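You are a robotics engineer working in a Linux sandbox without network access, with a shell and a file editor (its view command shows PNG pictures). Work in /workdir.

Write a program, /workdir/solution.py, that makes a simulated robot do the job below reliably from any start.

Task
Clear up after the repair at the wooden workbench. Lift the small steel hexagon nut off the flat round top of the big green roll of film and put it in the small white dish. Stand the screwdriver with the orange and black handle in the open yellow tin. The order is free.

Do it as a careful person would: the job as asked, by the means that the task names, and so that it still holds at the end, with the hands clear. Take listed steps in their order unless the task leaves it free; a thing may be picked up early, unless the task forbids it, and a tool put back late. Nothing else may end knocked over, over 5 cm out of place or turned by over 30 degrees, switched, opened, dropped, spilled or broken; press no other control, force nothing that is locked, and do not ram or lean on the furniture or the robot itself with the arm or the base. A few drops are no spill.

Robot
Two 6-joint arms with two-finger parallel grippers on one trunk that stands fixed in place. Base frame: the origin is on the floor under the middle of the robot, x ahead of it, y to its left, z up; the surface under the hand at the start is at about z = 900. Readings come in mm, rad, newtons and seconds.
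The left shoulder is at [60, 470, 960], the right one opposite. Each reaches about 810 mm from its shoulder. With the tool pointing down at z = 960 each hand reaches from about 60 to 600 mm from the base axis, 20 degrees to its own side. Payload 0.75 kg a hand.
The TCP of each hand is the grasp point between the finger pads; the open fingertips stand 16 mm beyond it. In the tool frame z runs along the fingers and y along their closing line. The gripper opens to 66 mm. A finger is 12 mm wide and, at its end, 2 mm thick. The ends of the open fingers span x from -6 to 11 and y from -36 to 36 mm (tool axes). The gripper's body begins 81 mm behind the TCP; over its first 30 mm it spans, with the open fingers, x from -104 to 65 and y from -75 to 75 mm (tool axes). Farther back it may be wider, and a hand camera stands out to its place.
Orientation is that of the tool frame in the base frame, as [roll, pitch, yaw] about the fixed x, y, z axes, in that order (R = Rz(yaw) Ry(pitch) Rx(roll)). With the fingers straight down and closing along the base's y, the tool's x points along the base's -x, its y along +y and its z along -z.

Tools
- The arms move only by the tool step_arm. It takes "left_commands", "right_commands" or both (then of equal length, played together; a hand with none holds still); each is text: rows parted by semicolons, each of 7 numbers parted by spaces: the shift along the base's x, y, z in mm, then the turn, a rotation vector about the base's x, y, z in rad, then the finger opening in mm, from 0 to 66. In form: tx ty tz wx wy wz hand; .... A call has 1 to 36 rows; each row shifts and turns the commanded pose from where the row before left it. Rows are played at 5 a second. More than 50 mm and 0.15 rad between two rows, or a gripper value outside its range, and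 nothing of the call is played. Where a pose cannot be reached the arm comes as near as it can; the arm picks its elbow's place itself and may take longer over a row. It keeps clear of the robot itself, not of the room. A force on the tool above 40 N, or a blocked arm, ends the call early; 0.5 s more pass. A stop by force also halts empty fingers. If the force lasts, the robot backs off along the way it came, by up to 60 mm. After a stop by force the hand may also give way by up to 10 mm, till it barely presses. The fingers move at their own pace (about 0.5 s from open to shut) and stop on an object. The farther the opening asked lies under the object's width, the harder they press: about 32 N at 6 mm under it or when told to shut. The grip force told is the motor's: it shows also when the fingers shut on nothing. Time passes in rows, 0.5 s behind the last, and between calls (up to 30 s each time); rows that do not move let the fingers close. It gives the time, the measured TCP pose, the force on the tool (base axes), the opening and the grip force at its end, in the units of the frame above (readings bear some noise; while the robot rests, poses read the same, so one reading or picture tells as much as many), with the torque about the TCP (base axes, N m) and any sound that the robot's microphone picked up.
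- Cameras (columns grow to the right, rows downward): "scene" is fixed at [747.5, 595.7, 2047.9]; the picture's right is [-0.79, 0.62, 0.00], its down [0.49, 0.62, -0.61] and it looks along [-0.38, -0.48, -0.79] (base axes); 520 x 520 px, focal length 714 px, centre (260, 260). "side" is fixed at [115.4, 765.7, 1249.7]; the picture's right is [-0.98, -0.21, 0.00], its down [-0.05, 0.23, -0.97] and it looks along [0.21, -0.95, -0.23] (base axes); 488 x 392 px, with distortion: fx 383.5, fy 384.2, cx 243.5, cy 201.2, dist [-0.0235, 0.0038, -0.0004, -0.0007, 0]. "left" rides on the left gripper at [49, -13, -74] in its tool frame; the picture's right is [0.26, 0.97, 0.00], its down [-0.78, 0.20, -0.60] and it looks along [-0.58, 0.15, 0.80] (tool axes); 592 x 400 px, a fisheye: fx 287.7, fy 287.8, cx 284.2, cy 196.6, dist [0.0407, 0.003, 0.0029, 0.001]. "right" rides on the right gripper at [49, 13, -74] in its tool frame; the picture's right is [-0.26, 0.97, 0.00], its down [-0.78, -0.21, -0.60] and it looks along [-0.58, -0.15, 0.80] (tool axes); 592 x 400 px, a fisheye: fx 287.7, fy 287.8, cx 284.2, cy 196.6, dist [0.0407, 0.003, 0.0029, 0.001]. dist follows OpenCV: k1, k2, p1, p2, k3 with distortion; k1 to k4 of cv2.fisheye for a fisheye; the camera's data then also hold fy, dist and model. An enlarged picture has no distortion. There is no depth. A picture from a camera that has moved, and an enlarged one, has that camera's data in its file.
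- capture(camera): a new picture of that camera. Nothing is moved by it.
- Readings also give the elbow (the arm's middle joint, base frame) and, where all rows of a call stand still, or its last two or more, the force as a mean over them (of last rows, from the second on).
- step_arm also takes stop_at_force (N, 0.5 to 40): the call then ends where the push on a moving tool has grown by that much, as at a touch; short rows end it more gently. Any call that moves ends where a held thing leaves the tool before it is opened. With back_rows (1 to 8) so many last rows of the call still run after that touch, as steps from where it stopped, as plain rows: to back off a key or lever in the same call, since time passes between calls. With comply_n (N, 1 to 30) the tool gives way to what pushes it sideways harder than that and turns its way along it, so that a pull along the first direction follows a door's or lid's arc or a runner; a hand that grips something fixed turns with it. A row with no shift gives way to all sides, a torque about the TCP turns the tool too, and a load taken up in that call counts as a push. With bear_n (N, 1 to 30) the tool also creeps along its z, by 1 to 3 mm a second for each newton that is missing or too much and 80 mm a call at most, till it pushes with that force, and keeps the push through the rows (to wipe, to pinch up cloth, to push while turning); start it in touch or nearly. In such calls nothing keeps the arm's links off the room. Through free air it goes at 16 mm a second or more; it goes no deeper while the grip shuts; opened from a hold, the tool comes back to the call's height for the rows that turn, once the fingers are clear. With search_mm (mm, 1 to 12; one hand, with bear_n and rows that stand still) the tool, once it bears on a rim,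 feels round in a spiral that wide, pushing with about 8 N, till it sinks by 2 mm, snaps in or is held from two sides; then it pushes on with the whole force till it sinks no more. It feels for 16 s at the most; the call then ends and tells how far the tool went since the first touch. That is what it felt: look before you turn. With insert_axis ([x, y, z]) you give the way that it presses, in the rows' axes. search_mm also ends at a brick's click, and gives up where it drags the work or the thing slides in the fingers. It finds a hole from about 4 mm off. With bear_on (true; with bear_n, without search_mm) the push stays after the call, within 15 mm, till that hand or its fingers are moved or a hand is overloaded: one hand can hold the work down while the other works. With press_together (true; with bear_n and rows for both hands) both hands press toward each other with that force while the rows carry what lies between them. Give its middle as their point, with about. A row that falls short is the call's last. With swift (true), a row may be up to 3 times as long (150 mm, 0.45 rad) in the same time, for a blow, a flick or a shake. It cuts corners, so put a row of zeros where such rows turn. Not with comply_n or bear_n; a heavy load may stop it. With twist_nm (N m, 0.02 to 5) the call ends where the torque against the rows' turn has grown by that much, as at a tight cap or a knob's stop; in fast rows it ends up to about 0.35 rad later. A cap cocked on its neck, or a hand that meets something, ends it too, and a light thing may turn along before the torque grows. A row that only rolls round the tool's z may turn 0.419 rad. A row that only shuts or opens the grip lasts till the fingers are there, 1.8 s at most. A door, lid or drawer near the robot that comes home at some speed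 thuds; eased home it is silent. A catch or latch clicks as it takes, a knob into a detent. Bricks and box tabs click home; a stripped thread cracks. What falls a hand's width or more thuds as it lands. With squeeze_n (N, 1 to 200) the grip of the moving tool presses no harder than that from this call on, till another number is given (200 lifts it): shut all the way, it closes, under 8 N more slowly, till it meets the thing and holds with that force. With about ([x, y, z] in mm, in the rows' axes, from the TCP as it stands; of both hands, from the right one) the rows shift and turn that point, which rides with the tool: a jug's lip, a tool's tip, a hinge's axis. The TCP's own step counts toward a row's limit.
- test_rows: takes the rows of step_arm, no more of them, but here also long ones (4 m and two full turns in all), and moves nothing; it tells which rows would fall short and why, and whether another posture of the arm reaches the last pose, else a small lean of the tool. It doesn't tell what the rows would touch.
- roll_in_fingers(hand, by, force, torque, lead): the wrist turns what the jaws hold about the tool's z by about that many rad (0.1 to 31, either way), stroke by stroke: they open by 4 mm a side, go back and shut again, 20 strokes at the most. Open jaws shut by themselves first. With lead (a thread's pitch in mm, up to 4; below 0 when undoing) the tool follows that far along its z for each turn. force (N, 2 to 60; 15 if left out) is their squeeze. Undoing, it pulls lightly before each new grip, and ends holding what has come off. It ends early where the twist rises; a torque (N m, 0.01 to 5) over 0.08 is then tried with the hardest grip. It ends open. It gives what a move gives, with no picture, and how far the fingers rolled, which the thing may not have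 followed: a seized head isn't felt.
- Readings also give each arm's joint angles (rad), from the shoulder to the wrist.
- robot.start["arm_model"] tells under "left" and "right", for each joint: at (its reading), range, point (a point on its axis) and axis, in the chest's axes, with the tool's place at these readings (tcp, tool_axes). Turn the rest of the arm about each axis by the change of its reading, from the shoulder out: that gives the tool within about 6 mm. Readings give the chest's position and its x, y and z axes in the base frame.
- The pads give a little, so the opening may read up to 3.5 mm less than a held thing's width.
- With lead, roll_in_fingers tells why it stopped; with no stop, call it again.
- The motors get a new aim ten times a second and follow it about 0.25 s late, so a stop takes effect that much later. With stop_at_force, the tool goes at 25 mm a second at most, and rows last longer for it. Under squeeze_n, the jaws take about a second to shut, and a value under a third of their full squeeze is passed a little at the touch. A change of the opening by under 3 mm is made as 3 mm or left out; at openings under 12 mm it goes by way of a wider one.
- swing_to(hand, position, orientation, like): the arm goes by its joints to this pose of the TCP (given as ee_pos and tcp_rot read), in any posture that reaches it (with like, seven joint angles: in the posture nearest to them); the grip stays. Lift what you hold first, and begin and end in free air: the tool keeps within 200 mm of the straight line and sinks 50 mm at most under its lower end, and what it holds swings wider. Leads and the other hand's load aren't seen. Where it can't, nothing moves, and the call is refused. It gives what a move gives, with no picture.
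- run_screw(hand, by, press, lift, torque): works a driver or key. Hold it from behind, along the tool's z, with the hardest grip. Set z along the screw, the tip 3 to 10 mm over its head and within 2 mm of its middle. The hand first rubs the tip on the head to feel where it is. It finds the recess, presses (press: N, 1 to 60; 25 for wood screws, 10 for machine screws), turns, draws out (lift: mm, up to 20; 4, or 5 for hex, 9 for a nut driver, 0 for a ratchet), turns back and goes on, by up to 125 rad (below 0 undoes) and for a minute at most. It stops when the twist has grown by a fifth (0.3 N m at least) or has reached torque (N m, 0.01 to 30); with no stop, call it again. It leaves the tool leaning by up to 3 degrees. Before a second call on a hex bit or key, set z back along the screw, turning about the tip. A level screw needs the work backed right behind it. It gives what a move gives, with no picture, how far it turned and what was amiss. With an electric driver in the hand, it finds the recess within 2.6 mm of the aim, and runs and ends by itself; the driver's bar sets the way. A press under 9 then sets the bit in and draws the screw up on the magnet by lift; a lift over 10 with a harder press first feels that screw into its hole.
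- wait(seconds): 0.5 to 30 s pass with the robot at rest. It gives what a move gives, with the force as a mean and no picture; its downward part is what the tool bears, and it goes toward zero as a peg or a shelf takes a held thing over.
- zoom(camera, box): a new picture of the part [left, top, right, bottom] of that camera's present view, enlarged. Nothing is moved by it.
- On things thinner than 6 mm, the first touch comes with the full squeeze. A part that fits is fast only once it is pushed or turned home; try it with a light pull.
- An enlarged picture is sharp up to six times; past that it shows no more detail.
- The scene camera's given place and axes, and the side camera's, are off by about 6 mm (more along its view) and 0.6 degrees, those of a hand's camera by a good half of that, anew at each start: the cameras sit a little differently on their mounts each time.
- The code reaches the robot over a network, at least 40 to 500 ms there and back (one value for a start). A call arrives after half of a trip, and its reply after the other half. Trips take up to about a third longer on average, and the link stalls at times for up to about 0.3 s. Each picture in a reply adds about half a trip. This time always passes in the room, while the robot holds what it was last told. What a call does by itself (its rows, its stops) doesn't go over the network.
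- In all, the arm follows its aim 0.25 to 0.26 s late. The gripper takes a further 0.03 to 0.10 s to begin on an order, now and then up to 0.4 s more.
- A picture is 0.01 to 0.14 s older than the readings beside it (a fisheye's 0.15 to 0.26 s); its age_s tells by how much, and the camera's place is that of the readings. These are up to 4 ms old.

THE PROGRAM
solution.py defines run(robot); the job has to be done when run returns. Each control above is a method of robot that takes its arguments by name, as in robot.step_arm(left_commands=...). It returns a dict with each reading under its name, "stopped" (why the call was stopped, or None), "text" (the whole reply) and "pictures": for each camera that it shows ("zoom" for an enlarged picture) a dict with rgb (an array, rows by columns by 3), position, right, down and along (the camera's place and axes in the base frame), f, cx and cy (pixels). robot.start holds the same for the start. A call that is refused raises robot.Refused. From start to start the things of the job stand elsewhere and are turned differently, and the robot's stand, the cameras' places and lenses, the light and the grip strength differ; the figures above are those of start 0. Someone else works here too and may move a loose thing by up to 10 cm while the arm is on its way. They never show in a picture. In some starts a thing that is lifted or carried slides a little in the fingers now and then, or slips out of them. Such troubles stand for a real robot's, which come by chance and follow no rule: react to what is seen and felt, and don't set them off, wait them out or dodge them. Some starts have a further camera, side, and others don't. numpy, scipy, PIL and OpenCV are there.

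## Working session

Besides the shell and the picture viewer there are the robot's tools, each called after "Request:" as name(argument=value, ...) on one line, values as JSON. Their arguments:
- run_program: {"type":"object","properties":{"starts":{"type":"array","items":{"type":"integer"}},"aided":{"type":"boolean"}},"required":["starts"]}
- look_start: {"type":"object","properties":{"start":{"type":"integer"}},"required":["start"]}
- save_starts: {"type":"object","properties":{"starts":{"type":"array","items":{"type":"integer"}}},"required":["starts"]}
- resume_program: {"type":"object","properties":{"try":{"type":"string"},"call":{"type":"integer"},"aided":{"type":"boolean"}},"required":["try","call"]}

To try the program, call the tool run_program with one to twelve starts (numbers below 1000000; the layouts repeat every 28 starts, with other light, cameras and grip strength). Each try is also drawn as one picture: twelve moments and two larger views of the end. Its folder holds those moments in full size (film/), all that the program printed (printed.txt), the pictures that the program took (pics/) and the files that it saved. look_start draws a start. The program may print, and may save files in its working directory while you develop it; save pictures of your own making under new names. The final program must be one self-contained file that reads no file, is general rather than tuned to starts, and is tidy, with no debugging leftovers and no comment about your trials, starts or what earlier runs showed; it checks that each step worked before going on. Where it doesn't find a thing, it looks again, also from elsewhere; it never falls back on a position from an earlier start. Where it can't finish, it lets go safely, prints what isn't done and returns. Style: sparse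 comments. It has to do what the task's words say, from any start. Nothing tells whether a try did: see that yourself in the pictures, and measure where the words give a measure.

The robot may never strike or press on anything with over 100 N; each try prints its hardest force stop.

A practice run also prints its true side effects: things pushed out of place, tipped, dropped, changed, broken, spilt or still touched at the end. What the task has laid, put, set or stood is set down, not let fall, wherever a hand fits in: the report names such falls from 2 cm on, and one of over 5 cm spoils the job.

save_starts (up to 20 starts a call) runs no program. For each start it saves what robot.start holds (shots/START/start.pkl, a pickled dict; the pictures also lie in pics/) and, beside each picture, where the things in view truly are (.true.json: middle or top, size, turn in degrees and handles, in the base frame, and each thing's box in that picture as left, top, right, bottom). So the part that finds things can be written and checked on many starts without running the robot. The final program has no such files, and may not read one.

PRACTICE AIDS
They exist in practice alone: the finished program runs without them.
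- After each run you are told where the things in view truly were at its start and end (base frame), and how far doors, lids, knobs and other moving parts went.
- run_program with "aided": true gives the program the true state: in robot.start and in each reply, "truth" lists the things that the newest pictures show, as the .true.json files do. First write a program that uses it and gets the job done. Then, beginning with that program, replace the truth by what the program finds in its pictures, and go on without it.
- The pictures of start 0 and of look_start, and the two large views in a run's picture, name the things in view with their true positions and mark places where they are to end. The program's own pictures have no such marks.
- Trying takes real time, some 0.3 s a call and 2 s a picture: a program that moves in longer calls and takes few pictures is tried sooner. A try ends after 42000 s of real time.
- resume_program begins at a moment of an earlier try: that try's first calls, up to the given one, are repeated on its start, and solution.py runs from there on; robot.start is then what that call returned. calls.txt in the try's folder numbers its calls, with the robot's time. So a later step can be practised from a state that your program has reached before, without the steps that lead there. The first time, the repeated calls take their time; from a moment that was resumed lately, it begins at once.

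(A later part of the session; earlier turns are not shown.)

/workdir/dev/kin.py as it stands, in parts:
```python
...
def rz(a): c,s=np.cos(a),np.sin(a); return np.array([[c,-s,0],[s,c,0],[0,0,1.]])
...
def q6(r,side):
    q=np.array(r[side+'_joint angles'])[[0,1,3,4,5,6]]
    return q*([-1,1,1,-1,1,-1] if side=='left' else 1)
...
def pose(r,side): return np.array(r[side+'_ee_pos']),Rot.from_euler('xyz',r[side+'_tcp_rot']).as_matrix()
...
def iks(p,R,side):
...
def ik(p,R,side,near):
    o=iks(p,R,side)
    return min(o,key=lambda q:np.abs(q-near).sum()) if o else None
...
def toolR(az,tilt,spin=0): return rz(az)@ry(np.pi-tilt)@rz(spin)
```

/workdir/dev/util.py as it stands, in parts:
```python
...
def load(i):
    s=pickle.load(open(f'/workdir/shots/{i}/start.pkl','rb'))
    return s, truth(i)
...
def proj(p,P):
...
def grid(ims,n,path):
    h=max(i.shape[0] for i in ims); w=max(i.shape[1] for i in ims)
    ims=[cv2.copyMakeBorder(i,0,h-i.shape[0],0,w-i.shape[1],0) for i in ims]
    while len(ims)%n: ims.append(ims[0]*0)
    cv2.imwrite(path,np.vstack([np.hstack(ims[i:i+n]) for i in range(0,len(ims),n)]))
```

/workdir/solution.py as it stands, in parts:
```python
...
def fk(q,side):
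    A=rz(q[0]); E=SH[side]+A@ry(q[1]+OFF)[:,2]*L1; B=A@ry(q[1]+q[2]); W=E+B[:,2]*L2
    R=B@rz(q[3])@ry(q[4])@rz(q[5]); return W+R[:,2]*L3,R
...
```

View /workdir/runs/005_start0/film.png

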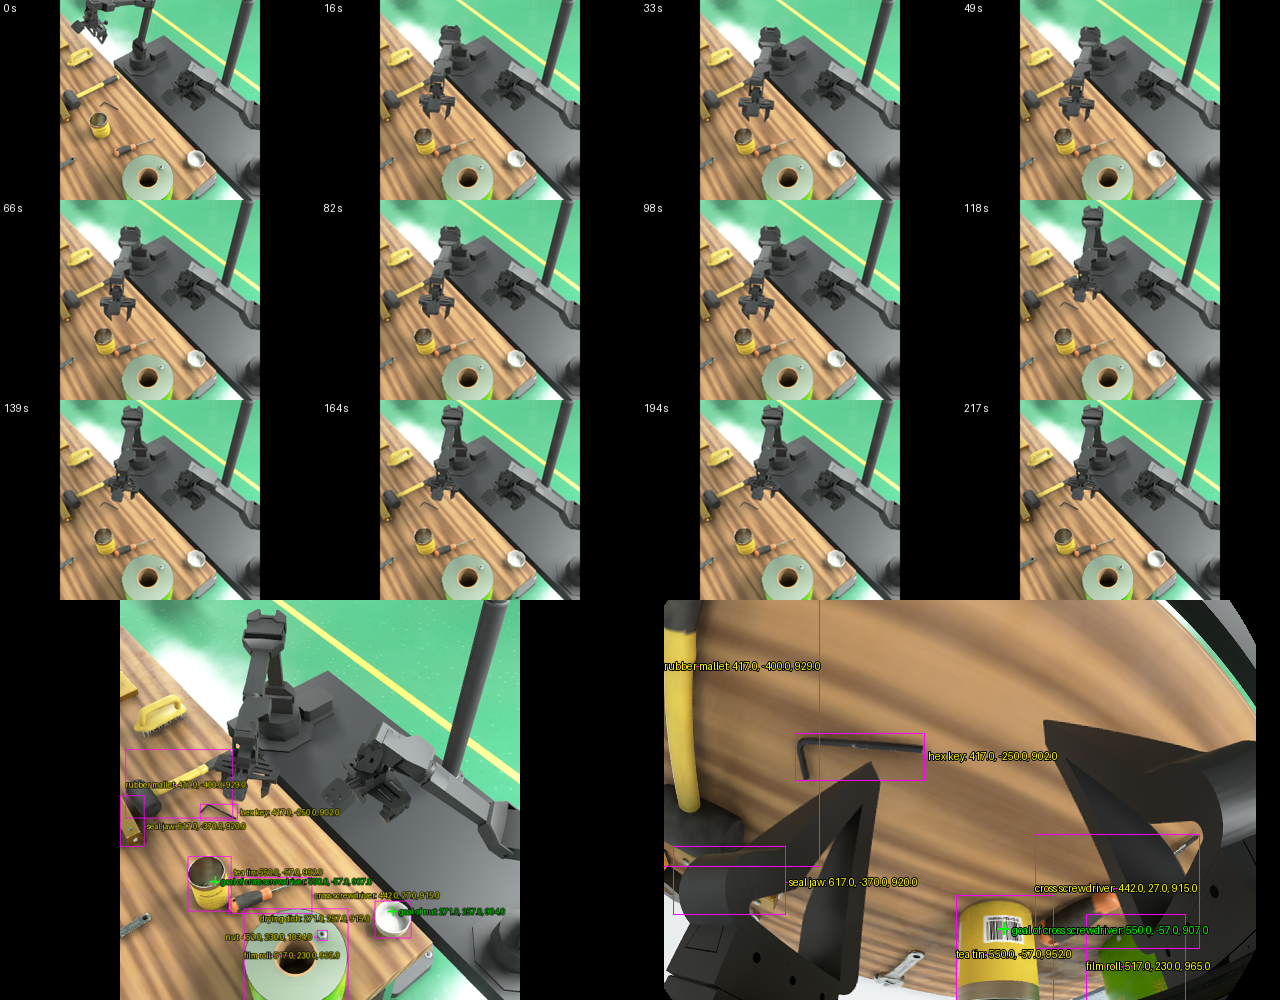

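```bash
cd /workdir
cat dev/kin.py > solution.py; cat >> solution.py <<'E'
import pickle
def run(robot):
    side='right'; log=[]
    st={}
    def truth():
        r=robot.capture(camera='scene'); t={x['name']:x for x in r['truth']} if isinstance(r['truth'],list) else {x['name']:x for x in r['truth']['things']}
        for n in ('cross screwdriver','tea tin'): print('   ',t.get(n))
        return t
    def note(tag,r):
        st['r']=r; q=q6(r,side); qc=ik(st['p'],st['R'],side,q)
        print(tag,r['clock'],r['stopped'],np.round(pose(r,side)[0]-st['p'],1),None if qc is None else ((q-qc)*1000).round(),r[side+'_contact_force'],r[side+'_gripper_width'],r[side+'_grip_force'],[l for l in r['text'].split('\n') if 'sound' in l or 'heard' in l])
    def swing(p,R):
        st['p'],st['R']=p,R
        note('swing',robot.swing_to(hand=side,position=list(p),orientation=list(Rot.from_matrix(R).as_euler('xyz'))))
    def line(p,R,w,step=15,**k):
        d=p-st['p']; v=Rot.from_matrix(R@st['R'].T).as_rotvec(); n=int(max(np.linalg.norm(d)/step,np.linalg.norm(v)/.1))+1
        st['p'],st['R']=p,R
        note('line',robot.step_arm(right_commands=';'.join([' '.join('%.5f'%x for x in [*d/n,*v/n,w])]*n),**k))
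    def pics():
        for c in ('right','side'): robot.capture(camera=c)
    t=truth(); s=t['cross screwdriver']; h=np.array(s['handles'][0]); R=toolR(np.radians(s['yaw']),.45); Z=np.array([0,0,1.])
    swing(h+130*Z-30*R[:,2],R); pics()
    t=truth(); s=t['cross screwdriver']; h=np.array(s['handles'][0]); R=toolR(np.radians(s['yaw']),.45)
    line(h+60*Z,R,66); pics()
    line(h+14*Z,R,66); pics()
    line(h+14*Z,R,0); line(h+14*Z,R,0); pics()
    line(h+150*Z-30*R[:,2],R,0); pics(); t=truth()
    tin=np.array(t['tea tin']['centre']); az=np.arctan2(tin[1]+470,tin[0]-60); R=toolR(az,np.pi/2+.45-np.pi/2+0*0) 
    R=toolR(az,np.pi/2-.45)@rz(np.pi)
    top=np.array([tin[0],tin[1],1005+158+45.])
    line(st['p']+100*Z-100*R[:,2]*[1,1,0],st['R'],0)
    swing(top,R); pics(); t=truth()
    tin=np.array(t['tea tin']['centre']); top[:2]=tin[:2]
    line(top,R,0); line(top-60*Z,R,0); pics(); truth()
    line(top-120*Z,R,0); truth()
    for k in range(4):
        line(st['p']-5*Z,R,0); truth()
    line(st['p'],R,66); line(st['p'],R,66); pics(); truth()
    line(st['p']-70*R[:,2],R,66); pics(); truth()
    robot.wait(seconds=3); truth()
E
```

```text
(no output)
```

Request:
run_program(starts=[16], aided=true)

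```text
start 16: the program crashed; ended at 15 s after 21 calls; force stops 0; side effects: fitter screwdriver is still touched; picture: runs/006_start16/film.png
truly, at the start (base frame, mm): nut middle [535.0, 174.0, 1034.0], turned -90.0 degrees; oven dish top [410.0, 117.0, 904.0], turned 86.0 degrees; cross screwdriver middle [492.0, -20.0, 915.0], turned 35.0 degrees; tea tin middle [500.0, -180.0, 952.0], turned 33.0 degrees; drying dish middle [410.0, 117.0, 915.0], turned 86.0 degrees; hex key middle [500.0, -306.0, 902.0], turned -70.0 degrees; rubber mallet middle [500.0, -456.0, 929.0], turned 0.0 degrees; scrubbing brush middle [417.0, -750.0, 942.0], turned 0.0 degrees; film roll middle [600.0, 174.0, 965.0], turned -90.0 degrees
truly, at the end (base frame, mm): nut middle [535.0, 174.0, 1034.0], turned -90.0 degrees; oven dish top [410.0, 117.0, 904.0], turned 86.0 degrees; cross screwdriver middle [413.0, -73.0, 1153.0], turned 40.0 degrees; tea tin middle [500.0, -180.0, 952.0], turned 33.0 degrees; drying dish middle [410.0, 117.0, 915.0], turned 86.0 degrees; hex key middle [500.0, -306.0, 902.0], turned -70.0 degrees; film roll middle [600.0, 174.0, 965.0], turned -90.0 degrees
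    {'name': 'cross screwdriver', 'centre': [492.0, -20.0, 915.0], 'size': [204.0, 34.0, 31.0], 'yaw': 35.0, 'tilt': 0, 'foot_top_z': [900.0, 931.0], 'handles': [[446.0, -52.0, 915.0]]}
    {'name': 'tea tin', 'centre': [500.0, -180.0, 952.0], 'size': [82.0, 82.0, 105.0], 'yaw': 33.0, 'tilt': 0, 'foot_top_z': [900.0, 1005.0]}
swing 1.9 None [-1.2 -3.4 -8.6] [-3.  4. 17.  4.  6. -4.] [-15.2, -15.7, -8.0] 66.1 0.1 []
    {'name': 'cross screwdriver', 'centre': [492.0, -20.0, 915.0], 'size': [204.0, 34.0, 31.0], 'yaw': 35.0, 'tilt': 0, 'foot_top_z': [900.0, 931.0], 'handles': [[446.0, -52.0, 915.0]]}
    {'name': 'tea tin', 'centre': [500.0, -180.0, 952.0], 'size': [82.0, 82.0, 105.0], 'yaw': 33.0, 'tilt': 0, 'foot_top_z': [900.0, 1005.0]}
line 4.5 None [-1.3  0.5 -2.2] [ 3.  4. -4.  2.  4. -3.] [3.2, 4.2, 7.3] 66.1 0.1 []
line 6.3 None [-1.1  0.2 -1.9] [ 1.  4. -2.  2.  5. -3.] [2.3, 4.0, 6.8] 66.1 0.0 []
line 7.8 None [-0.9 -0.2 -2.7] [ 3.  4. -2. -2.  3. -1.] [0.7, 1.5, 6.9] 32.3 28.5 []
line 8.7 None [-0.9 -0.1 -2.7] [ 3.  4. -2. -2.  3. -1.] [0.0, 0.7, 7.4] 32.3 27.4 []
line 11.8 None [  2.    1.9 -28. ] [ 1. 37. 23. -2. -9.  2.] [-4.8, -6.8, -11.2] 32.3 28.6 []
    {'name': 'cross screwdriver', 'centre': [486.0, -29.0, 1052.0], 'size': [204.0, 34.0, 31.0], 'yaw': 40.0, 'tilt': 17, 'foot_top_z': [1029.0, 1076.0], 'handles': [[443.0, -65.0, 1054.0]]}
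    {'name': 'tea tin', 'centre': [500.0, -180.0, 952.0], 'size': [82.0, 82.0, 105.0], 'yaw': 33.0, 'tilt': 0, 'foot_top_z': [900.0, 1005.0]}
line 14.8 None [  5.1   7.7 -26.1] [ 1. 47. 11. -0. -1. -3.] [1.3, -0.4, -10.1] 32.3 27.6 []
Traceback (most recent call last):
  File "solution.py", line 68, in run
    swing(top,R); pics(); t=truth()
    ~~~~~^^^^^^^
  File "solution.py", line 50, in swing
    note('swing',robot.swing_to(hand=side,position=list(p),orientation=list(Rot.from_matrix(R).as_euler('xyz'))))
                 ~~~~~~~~~~~~~~^^^^^^^^^^^^^^^^^^^^^^^^^^^^^^^^^^^^^^^^^^^^^^^^^^^^^^^^^^^^^^^^^^^^^^^^^^^^^^^^^
Refused: it found no way there; nothing moved
```

```bash
cd /workdir; sed -i 's/R=toolR(az,np.pi\/2-.45)@rz(np.pi)/R=toolR(az+.5,np.pi\/2-.45)@rz(np.pi)/' solution.py; cd dev; python3 -c "
from kin import *
az=np.arctan2(290,440)
for z in (1208,1070): print(np.round(iks(np.array([500,-180,z]),toolR(az+.5,np.pi/2-.45)@rz(np.pi),'right'),2))"
```

```text
[[ 0.35  0.07  1.36  0.86  0.92  2.16]
 [ 0.35  0.07  1.36 -2.29 -0.92 -0.98]]
[[ 0.35  0.12  1.77  1.25  0.69  1.61]
 [ 0.35  0.12  1.77 -1.9  -0.69 -1.53]]
```

Request:
run_program(starts=[16], aided=true)

```text
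start 16: the program crashed; ended at 15 s after 21 calls; force stops 0; side effects: fitter screwdriver is still touched; picture: runs/007_start16/film.png
truly, at the start (base frame, mm): nut middle [535.0, 174.0, 1034.0], turned -90.0 degrees; oven dish top [410.0, 117.0, 904.0], turned 86.0 degrees; cross screwdriver middle [492.0, -20.0, 915.0], turned 35.0 degrees; tea tin middle [500.0, -180.0, 952.0], turned 33.0 degrees; drying dish middle [410.0, 117.0, 915.0], turned 86.0 degrees; hex key middle [500.0, -306.0, 902.0], turned -70.0 degrees; rubber mallet middle [500.0, -456.0, 929.0], turned 0.0 degrees; scrubbing brush middle [417.0, -750.0, 942.0], turned 0.0 degrees; film roll middle [600.0, 174.0, 965.0], turned -90.0 degrees
truly, at the end (base frame, mm): nut middle [535.0, 174.0, 1034.0], turned -90.0 degrees; oven dish top [410.0, 117.0, 904.0], turned 86.0 degrees; cross screwdriver middle [446.0, -101.0, 1152.0], turned 40.0 degrees; tea tin middle [500.0, -180.0, 952.0], turned 33.0 degrees; drying dish middle [410.0, 117.0, 915.0], turned 86.0 degrees; hex key middle [500.0, -306.0, 902.0], turned -70.0 degrees; film roll middle [600.0, 174.0, 965.0], turned -90.0 degrees; rubber mallet middle [500.0, -456.0, 929.0], turned 0.0 degrees
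    {'name': 'cross screwdriver', 'centre': [492.0, -20.0, 915.0], 'size': [204.0, 34.0, 31.0], 'yaw': 35.0, 'tilt': 0, 'foot_top_z': [900.0, 931.0], 'handles': [[446.0, -52.0, 915.0]]}
    {'name': 'tea tin', 'centre': [500.0, -180.0, 952.0], 'size': [82.0, 82.0, 105.0], 'yaw': 33.0, 'tilt': 0, 'foot_top_z': [900.0, 1005.0]}
swing 2.0 None [-1.6 -3.7 -8.2] [-3.  4. 13.  4. 11. -5.] [-15.1, -15.5, -7.8] 66.1 0.1 []
    {'name': 'cross screwdriver', 'centre': [492.0, -20.0, 915.0], 'size': [204.0, 34.0, 31.0], 'yaw': 35.0, 'tilt': 0, 'foot_top_z': [900.0, 931.0], 'handles': [[446.0, -52.0, 915.0]]}
    {'name': 'tea tin', 'centre': [500.0, -180.0, 952.0], 'size': [82.0, 82.0, 105.0], 'yaw': 33.0, 'tilt': 0, 'foot_top_z': [900.0, 1005.0]}
line 4.6 None [-1.1  0.7 -1.8] [  3.   8. -12.   2.  15.  -3.] [3.3, 4.2, 7.3] 66.1 0.1 []
line 6.4 None [-1.2  0.  -1.7] [ 3.  6. -7.  2. 14. -3.] [2.3, 4.0, 6.9] 66.1 0.0 []
line 7.7 None [-1.  -0.1 -2.4] [ 1.  6. -5.  4.  9. -3.] [2.5, 5.0, 10.5] 32.3 28.5 []
line 8.5 None [-0.9 -0.1 -2.4] [ 1.  6. -5.  4.  9. -3.] [1.9, 4.5, 10.0] 32.3 28.5 []
line 11.7 None [  2.1   1.7 -27.7] [-1. 37. 21. -2. -6.  4.] [-4.7, -6.5, -11.1] 32.3 28.1 []
    {'name': 'cross screwdriver', 'centre': [486.0, -29.0, 1052.0], 'size': [204.0, 34.0, 31.0], 'yaw': 40.0, 'tilt': 17, 'foot_top_z': [1029.0, 1075.0], 'handles': [[443.0, -65.0, 1054.0]]}
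    {'name': 'tea tin', 'centre': [500.0, -180.0, 952.0], 'size': [82.0, 82.0, 105.0], 'yaw': 33.0, 'tilt': 0, 'foot_top_z': [900.0, 1005.0]}
line 14.7 None [  4.6   8.8 -26.3] [ 8. 47. 10. -5. -1.  4.] [0.2, 1.1, -10.6] 32.3 28.0 []
Traceback (most recent call last):
  File "solution.py", line 68, in run
    swing(top,R); pics(); t=truth()
    ~~~~~^^^^^^^
  File "solution.py", line 50, in swing
    note('swing',robot.swing_to(hand=side,position=list(p),orientation=list(Rot.from_matrix(R).as_euler('xyz'))))
                 ~~~~~~~~~~~~~~^^^^^^^^^^^^^^^^^^^^^^^^^^^^^^^^^^^^^^^^^^^^^^^^^^^^^^^^^^^^^^^^^^^^^^^^^^^^^^^^^
Refused: it found no way there; nothing moved
```

```bash
cd /workdir; python3 - <<'E'
s=open('solution.py').read()
s=s.replace("    def pics():","""    def joints(qg,w):
        q0=ik(st['p'],st['R'],side,q6(st['r'],side)); n=int(np.abs(qg-q0).max()/.05)+1; rows=[]
        for k in range(1,n+1):
            p,R=fk(q0+(qg-q0)*k/n,side); rows.append(' '.join('%.5f'%x for x in [*(p-st['p']),*Rot.from_matrix(R@st['R'].T).as_rotvec(),w])); st['p'],st['R']=p,R
        for k in range(0,n,36): r=robot.step_arm(right_commands=';'.join(rows[k:k+36]))
        print(q0.round(2),qg.round(2),q6(r,side).round(2)); note('joints',r)
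    def pics():""")
s=s.replace("swing(top,R); pics()","joints(ik(top,R,side,q6(st['r'],side)),0); pics()")
open('solution.py','w').write(s)
E
```

```text
(no output)
```

Request:
run_program(starts=[16], aided=true)

```text
start 16: the program ran to its end; ended at 42 s after 51 calls; force stops 0; side effects: none; picture: runs/008_start16/film.png
truly, at the start (base frame, mm): nut middle [535.0, 174.0, 1034.0], turned -90.0 degrees; oven dish top [410.0, 117.0, 904.0], turned 86.0 degrees; cross screwdriver middle [492.0, -20.0, 915.0], turned 35.0 degrees; tea tin middle [500.0, -180.0, 952.0], turned 33.0 degrees; drying dish middle [410.0, 117.0, 915.0], turned 86.0 degrees; hex key middle [500.0, -306.0, 902.0], turned -70.0 degrees; rubber mallet middle [500.0, -456.0, 929.0], turned 0.0 degrees; scrubbing brush middle [417.0, -750.0, 942.0], turned 0.0 degrees; film roll middle [600.0, 174.0, 965.0], turned -90.0 degrees
truly, at the end (base frame, mm): nut middle [535.0, 174.0, 1034.0], turned -90.0 degrees; oven dish top [410.0, 117.0, 904.0], turned 86.0 degrees; cross screwdriver middle [488.0, -197.0, 990.0], turned 44.0 degrees; tea tin middle [500.0, -180.0, 952.0], turned 34.0 degrees; hex key middle [500.0, -306.0, 902.0], turned -70.0 degrees; rubber mallet middle [500.0, -456.0, 929.0], turned 0.0 degrees; drying dish middle [410.0, 117.0, 915.0], turned 86.0 degrees; seal jaw middle [700.0, -426.0, 920.0], turned -96.0 degrees; cartridge heater middle [779.0, -432.0, 906.0], turned -96.0 degrees; film roll middle [600.0, 174.0, 965.0], turned -90.0 degrees
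.   8.   7.] [2.9, 0.5, 5.5] 31.9 28.2 []
    {'name': 'cross screwdriver', 'centre': [505.0, -177.0, 1019.0], 'size': [204.0, 34.0, 31.0], 'yaw': -80.0, 'tilt': 88, 'foot_top_z': [915.0, 1122.0], 'handles': [[505.0, -173.0, 1075.0]]}
    {'name': 'tea tin', 'centre': [500.0, -180.0, 952.0], 'size': [82.0, 82.0, 105.0], 'yaw': 33.0, 'tilt': 0, 'foot_top_z': [900.0, 1005.0]}
line 32.0 None [-0.3  0.5 -2.7] [ -0.   6.  -3. -10.   6.   2.] [1.9, 0.4, 6.1] 31.9 28.2 []
    {'name': 'cross screwdriver', 'centre': [506.0, -177.0, 1013.0], 'size': [204.0, 34.0, 31.0], 'yaw': -79.0, 'tilt': 88, 'foot_top_z': [910.0, 1116.0], 'handles': [[505.0, -173.0, 1070.0]]}
    {'name': 'tea tin', 'centre': [500.0, -180.0, 952.0], 'size': [82.0, 82.0, 105.0], 'yaw': 33.0, 'tilt': 0, 'foot_top_z': [900.0, 1005.0]}
line 33.0 None [-1.1  0.1 -2.5] [-0.  4. -2. -9.  5.  1.] [1.1, -1.0, 5.4] 31.9 28.0 []
    {'name': 'cross screwdriver', 'centre': [506.0, -177.0, 1008.0], 'size': [204.0, 34.0, 31.0], 'yaw': -78.0, 'tilt': 88, 'foot_top_z': [905.0, 1111.0], 'handles': [[505.0, -173.0, 1064.0]]}
    {'name': 'tea tin', 'centre': [500.0, -180.0, 952.0], 'size': [82.0, 82.0, 105.0], 'yaw': 33.0, 'tilt': 0, 'foot_top_z': [900.0, 1005.0]}
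line 34.3 None [-0.4  0.5 -2.6] [-0.  6. -1.  4.  4. -4.] [1.9, 0.6, 6.6] 66.1 0.0 []
line 35.1 None [-0.4  0.4 -3. ] [-0.  6. -1.  4.  4. -4.] [2.6, 0.0, 6.1] 66.1 0.1 []
    {'name': 'cross screwdriver', 'centre': [496.0, -174.0, 1005.0], 'size': [204.0, 34.0, 31.0], 'yaw': -41.0, 'tilt': 90, 'foot_top_z': [902.0, 1109.0], 'handles': [[491.0, -169.0, 1061.0]]}
    {'name': 'tea tin', 'centre': [500.0, -180.0, 952.0], 'size': [82.0, 82.0, 105.0], 'yaw': 33.0, 'tilt': 0, 'foot_top_z': [900.0, 1005.0]}
line 37.2 None [  4.9   2.4 -17.2] [  4.  38.   1.   8.  -9. -11.] [15.9, 5.9, -0.4] 66.1 0.1 []
    {'name': 'cross screwdriver', 'centre': [488.0, -197.0, 990.0], 'size': [204.0, 34.0, 31.0], 'yaw': 44.0, 'tilt': 117, 'foot_top_z': [891.0, 1090.0], 'handles': [[470.0, -214.0, 1041.0]]}
    {'name': 'tea tin', 'centre': [500.0, -180.0, 952.0], 'size': [82.0, 82.0, 105.0], 'yaw': 34.0, 'tilt': 0, 'foot_top_z': [900.0, 1005.0]}
    {'name': 'cross screwdriver', 'centre': [488.0, -197.0, 990.0], 'size': [204.0, 34.0, 31.0], 'yaw': 44.0, 'tilt': 117, 'foot_top_z': [891.0, 1090.0], 'handles': [[470.0, -214.0, 1041.0]]}
    {'name': 'tea tin', 'centre': [500.0, -180.0, 952.0], 'size': [82.0, 82.0, 105.0], 'yaw': 34.0, 'tilt': 0, 'foot_top_z': [900.0, 1005.0]}
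```

```bash
cd /workdir; grep -v "tea tin" runs/008_start16/printed.txt | cut -c1-220 | sed -n 9,20p; ls runs/008_start16/pics/*.png | xargs -n1 basename | tr '\n' ' '; cd dev; python3 - <<'E'
from util import *
fs=sorted(glob.glob('../runs/008_start16/pics/*_right.png'))[1:]+sorted(glob.glob('../runs/008_start16/pics/*_side.png'))[-3:]
grid([cv2.imread(f) for f in fs],3,'m1.png')
E
```

```text
    {'name': 'cross screwdriver', 'centre': [487.0, -30.0, 1054.0], 'size': [204.0, 34.0, 31.0], 'yaw': 39.0, 'tilt': 17, 'foot_top_z': [1031.0, 1077.0], 'handles': [[443.0, -65.0, 1055.0]]}
line 14.6 None [  4.3   8.8 -25.6] [ 6. 45. 10. -2. -1.  5.] [1.6, 1.4, -8.9] 31.9 28.2 []
[ 0.82  0.18  0.95 -0.09  1.57  0.19] [0.35 0.07 1.36 0.86 0.92 2.16] [0.36 0.12 1.36 0.84 0.92 2.15]
joints 23.9 None [  7.4   4.  -23.8] [  3.  44.  -1. -11.   7.  -5.] [20.1, 7.8, 6.4] 31.9 27.8 []
    {'name': 'cross screwdriver', 'centre': [510.0, -178.0, 1122.0], 'size': [204.0, 34.0, 31.0], 'yaw': -105.0, 'tilt': 84, 'foot_top_z': [1018.0, 1226.0], 'handles': [[512.0, -172.0, 1178.0]]}
line 25.3 None [  7.3   3.5 -24.3] [  3.  42.   3. -10.   5.  -5.] [18.9, 6.2, 6.9] 31.9 28.1 []
line 26.9 None [  5.2   2.3 -22.5] [  1.  40.   1. -11.   5.   4.] [18.5, 7.0, 3.1] 31.9 27.9 []
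    {'name': 'cross screwdriver', 'centre': [508.0, -178.0, 1065.0], 'size': [204.0, 34.0, 31.0], 'yaw': -108.0, 'tilt': 85, 'foot_top_z': [962.0, 1169.0], 'handles': [[510.0, -172.0, 1122.0]]}
line 29.1 None [ 0.3  0.8 -3.4] [  1.   9.  -6. -11.   4.   2.] [1.2, -0.4, 5.4] 31.9 28.1 []
    {'name': 'cross screwdriver', 'centre': [506.0, -177.0, 1027.0], 'size': [204.0, 34.0, 31.0], 'yaw': -80.0, 'tilt': 88, 'foot_top_z': [923.0, 1130.0], 'handles': [[506.0, -173.0, 1083.0]]}
line 30.0 None [-0.2  0.5 -2.2] [  1.   7.  -6. -10.   7.   5.] [1.3, 0.7, 6.3] 31.9 27.7 []
    {'name': 'cross screwdriver', 'centre': [506.0, -177.0, 1023.0], 'size': [204.0, 34.0, 31.0], 'yaw': -80.0, 'tilt': 88, 'foot_top_z': [919.0, 1126.0], 'handles': [[505.0, -173.0, 1079.0]]}
000_left.png 000_right.png 000_scene.png 000_side.png 001_scene.png 003_right.png 004_side.png 005_scene.png 007_right.png 008_side.png 010_right.png 011_side.png 015_right.png 016_side.png 018_right.png 019_side.png 020_scene.png 025_right.png 026_side.png 027_scene.png 030_right.png 031_side.png 032_scene.png 034_scene.png 036_scene.png 038_scene.png 040_scene.png 042_scene.png 045_right.png 046_side.png 047_scene.png 049_right.png 050_side.png 051_scene.png 053_scene.png 
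```

View /workdir/dev/m1.png

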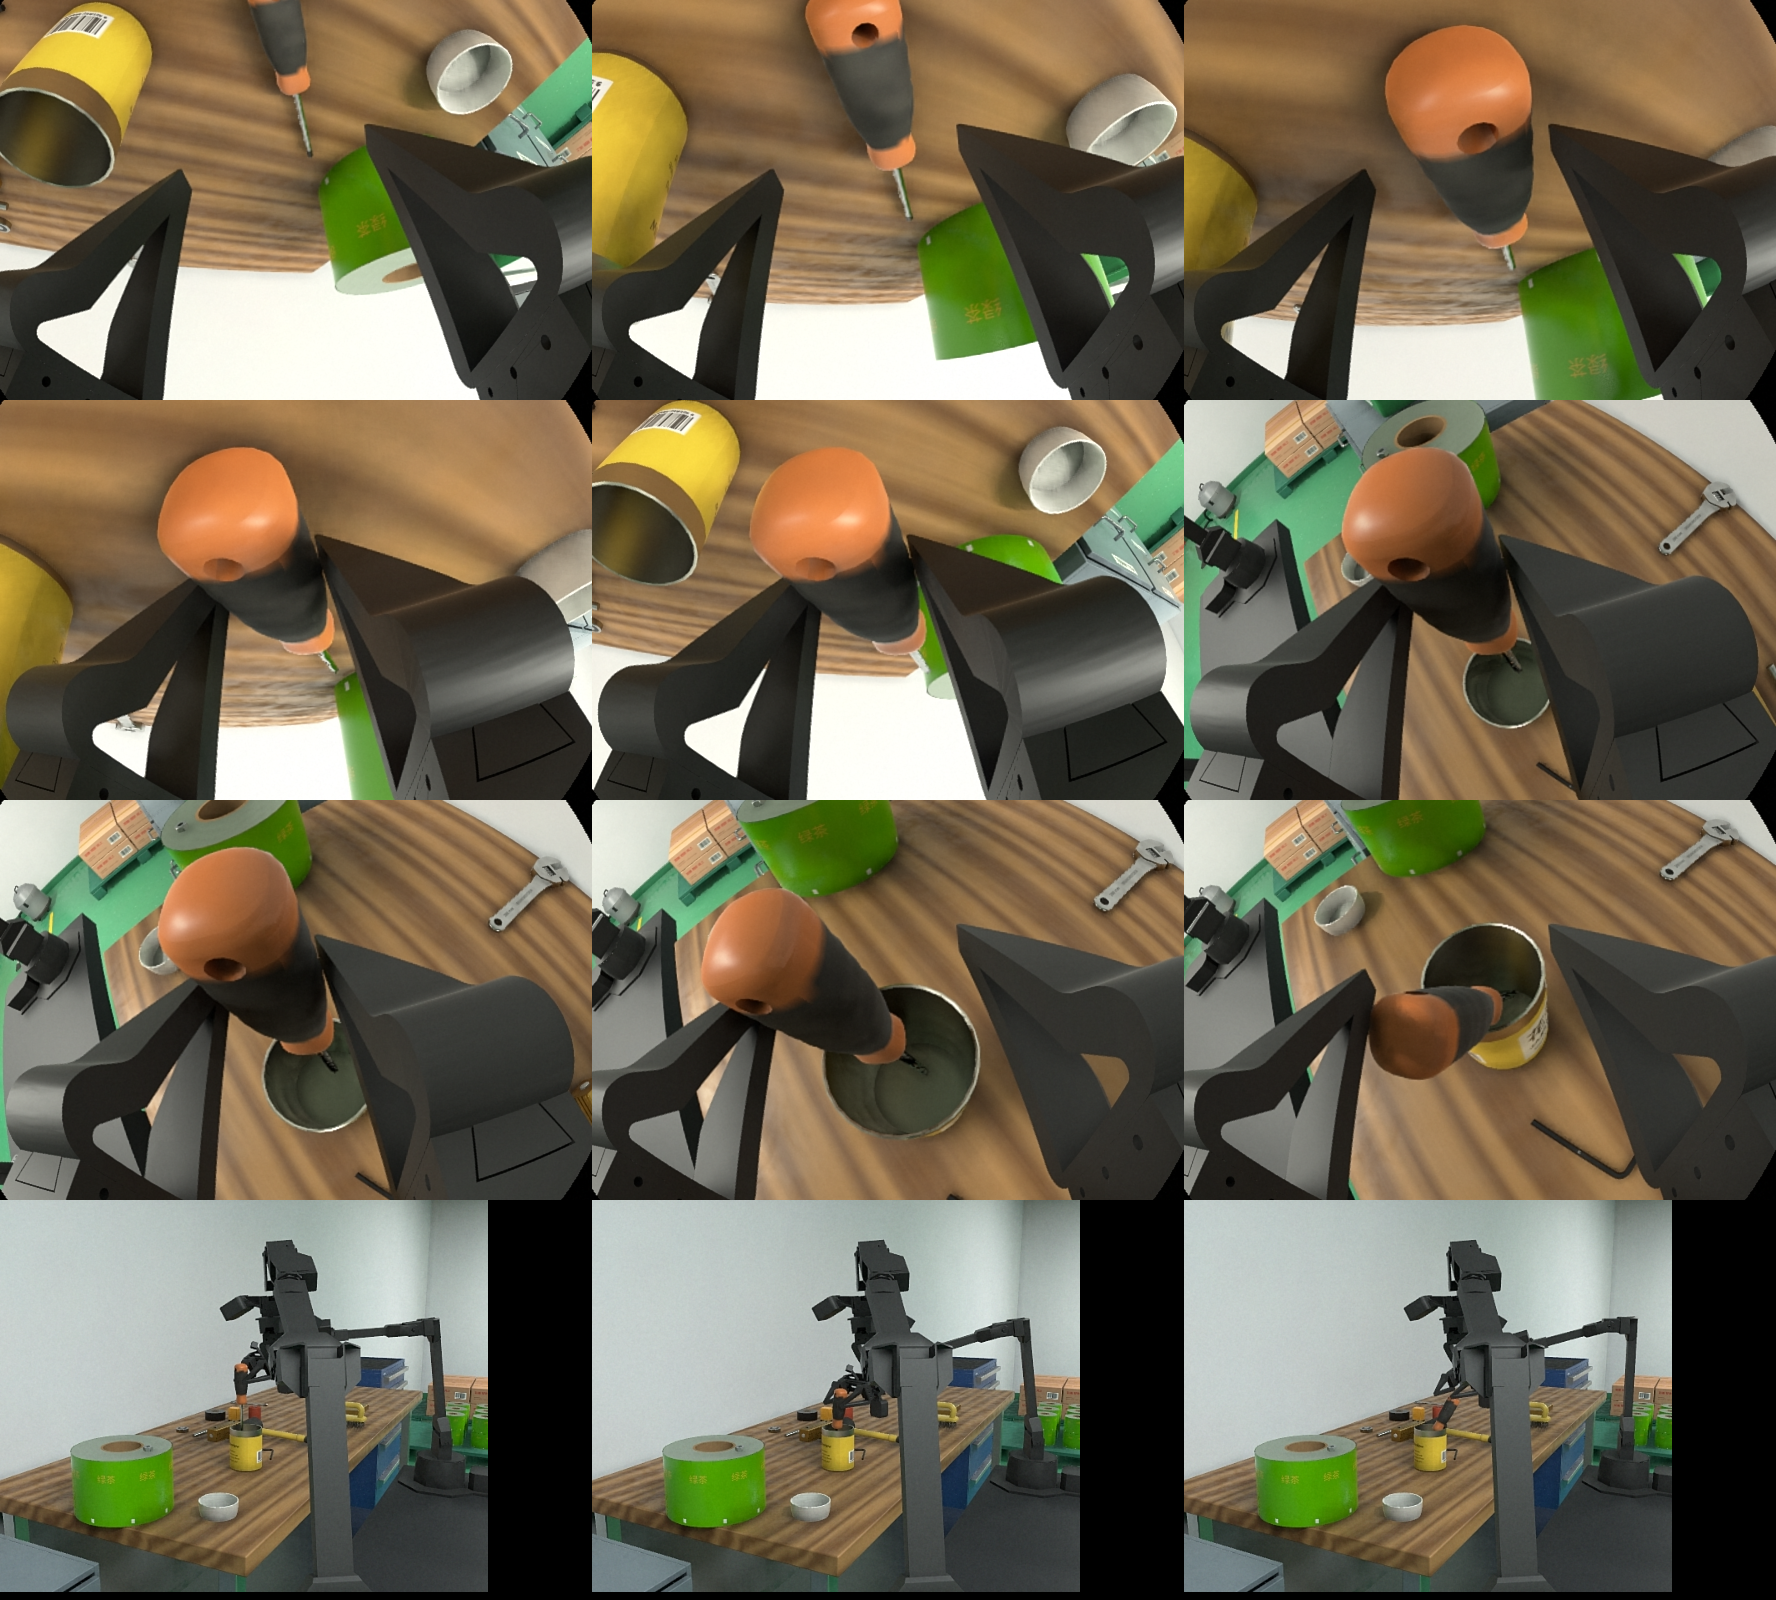

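```bash
cd /workdir
cat dev/kin.py > solution.py; sed -n '/^def proj/,/^def circ/p' dev/util.py | head -n -1 >> solution.py; cat >> solution.py <<'E'
import pickle
def run(robot):
    out={}
    t={x['name']:x for x in robot.start['truth']}
    P={'nut':(t['nut']['centre'],20),'dish':(np.array(t['oven dish']['top'])+[0,0,11],55),'tin':(t['tea tin']['centre'],80),'sd':(t['cross screwdriver']['centre'],115),'handle':(t['cross screwdriver']['handles'][0],65),'roll':(np.array(t['nut']['centre'])+[65,0,-40],140)}
    def zoom(cam,c,r,name):
        p=robot.start['pictures'][cam]; u=proj(p,c); h=r*p['f']/np.linalg.norm(np.array(c)-p['position'])+8
        try: out[cam+'_'+name]=robot.zoom(camera=cam,box=[float(u[0]-h),float(u[1]-h),float(u[0]+h),float(u[1]+h)])['pictures']['zoom']
        except robot.Refused as e: print(cam,name,e)
    for n,(c,r) in P.items():
        for cam in ('scene','side'): zoom(cam,c,r,n)
    sp=robot.start['pictures']['side']['position']
    for k,spin in enumerate((0,np.pi/2)):
        p=np.array([380,100.,1150]); d=p-sp; R=toolR(np.arctan2(d[1],d[0])+spin,0)
        r=robot.swing_to(hand='left',position=list(p),orientation=list(Rot.from_matrix(R).as_euler('xyz')))
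        out[f'r{k}']=r
        zoom('side',p+[0,0,80],150,f'hand{k}'); zoom('side',p+[0,0,20],60,f'tip{k}')
    pickle.dump(out,open('log.pkl','wb'))
E
```

```text
(no output)
```

Request:
run_program(starts=[15], aided=true)

```text
start 15: the program crashed; ended at 2 s after 13 calls; force stops 0; side effects: none; picture: runs/009_start15/film.png
truly, at the start (base frame, mm): nut middle [535.0, 169.0, 1034.0], turned -90.0 degrees; oven dish top [401.0, 98.0, 904.0], turned 31.0 degrees; cross screwdriver middle [426.0, -11.0, 915.0], turned -4.0 degrees; tea tin middle [397.0, -189.0, 952.0], turned 139.0 degrees; scrubbing brush middle [417.0, -650.0, 942.0], turned 0.0 degrees; hex key middle [500.0, -311.0, 902.0], turned -70.0 degrees; rubber mallet middle [500.0, -461.0, 929.0], turned 0.0 degrees
truly, at the end (base frame, mm): nut middle [535.0, 169.0, 1034.0], turned -90.0 degrees; oven dish top [401.0, 98.0, 904.0], turned 31.0 degrees; cross screwdriver middle [426.0, -11.0, 915.0], turned -4.0 degrees; tea tin middle [397.0, -189.0, 952.0], turned 139.0 degrees; scrubbing brush middle [417.0, -650.0, 942.0], turned 0.0 degrees; hex key middle [500.0, -311.0, 902.0], turned -70.0 degrees; rubber mallet middle [500.0, -461.0, 929.0], turned 0.0 degrees
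side roll 512.2732658167649 is not a number from 0 to 488
Traceback (most recent call last):
  File "solution.py", line 64, in run
    r=robot.swing_to(hand='left',position=list(p),orientation=list(Rot.from_matrix(R).as_euler('xyz')))
Refused: it found no way there; nothing moved
```

```bash
cd /workdir; sed -i 's/p=np.array(\[380,100.,1150\])/p=np.array([340,160.,1120])/' solution.py
```

```text
(no output)
```

Request:
run_program(starts=[15], aided=true)

```text
start 15: the program ran to its end; ended at 9 s after 18 calls; force stops 0; side effects: none; picture: runs/010_start15/film.png
truly, at the start (base frame, mm): nut middle [535.0, 169.0, 1034.0], turned -90.0 degrees; oven dish top [401.0, 98.0, 904.0], turned 31.0 degrees; cross screwdriver middle [426.0, -11.0, 915.0], turned -4.0 degrees; tea tin middle [397.0, -189.0, 952.0], turned 139.0 degrees; scrubbing brush middle [417.0, -650.0, 942.0], turned 0.0 degrees; hex key middle [500.0, -311.0, 902.0], turned -70.0 degrees; rubber mallet middle [500.0, -461.0, 929.0], turned 0.0 degrees
truly, at the end (base frame, mm): nut middle [535.0, 169.0, 1034.0], turned -90.0 degrees; oven dish top [401.0, 98.0, 904.0], turned 31.0 degrees; cross screwdriver middle [426.0, -11.0, 915.0], turned -4.0 degrees; tea tin middle [397.0, -189.0, 952.0], turned 139.0 degrees; drying dish middle [401.0, 98.0, 915.0], turned 31.0 degrees; film roll middle [600.0, 169.0, 965.0], turned -90.0 degrees; scrubbing brush middle [417.0, -650.0, 942.0], turned 0.0 degrees; hex key middle [500.0, -311.0, 902.0], turned -70.0 degrees; rubber mallet middle [500.0, -461.0, 929.0], turned 0.0 degrees
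side roll 512.2732658167649 is not a number from 0 to 488
```

```bash
cd /workdir/dev; python3 - <<'E'
from util import *
o=pickle.load(open('../runs/010_start15/log.pkl','rb'))
ks=[k for k in o if k[0]=='s' and k not in('scene_roll','side_sd','side_nut')]
print(ks)
grid([o[k]['rgb'][:,:,::-1].copy() for k in ks],4,'m1.png')
E
```

```text
['scene_nut', 'scene_dish', 'side_dish', 'scene_tin', 'side_tin', 'scene_sd', 'scene_handle', 'side_handle', 'side_hand0', 'side_tip0', 'side_hand1', 'side_tip1']
```

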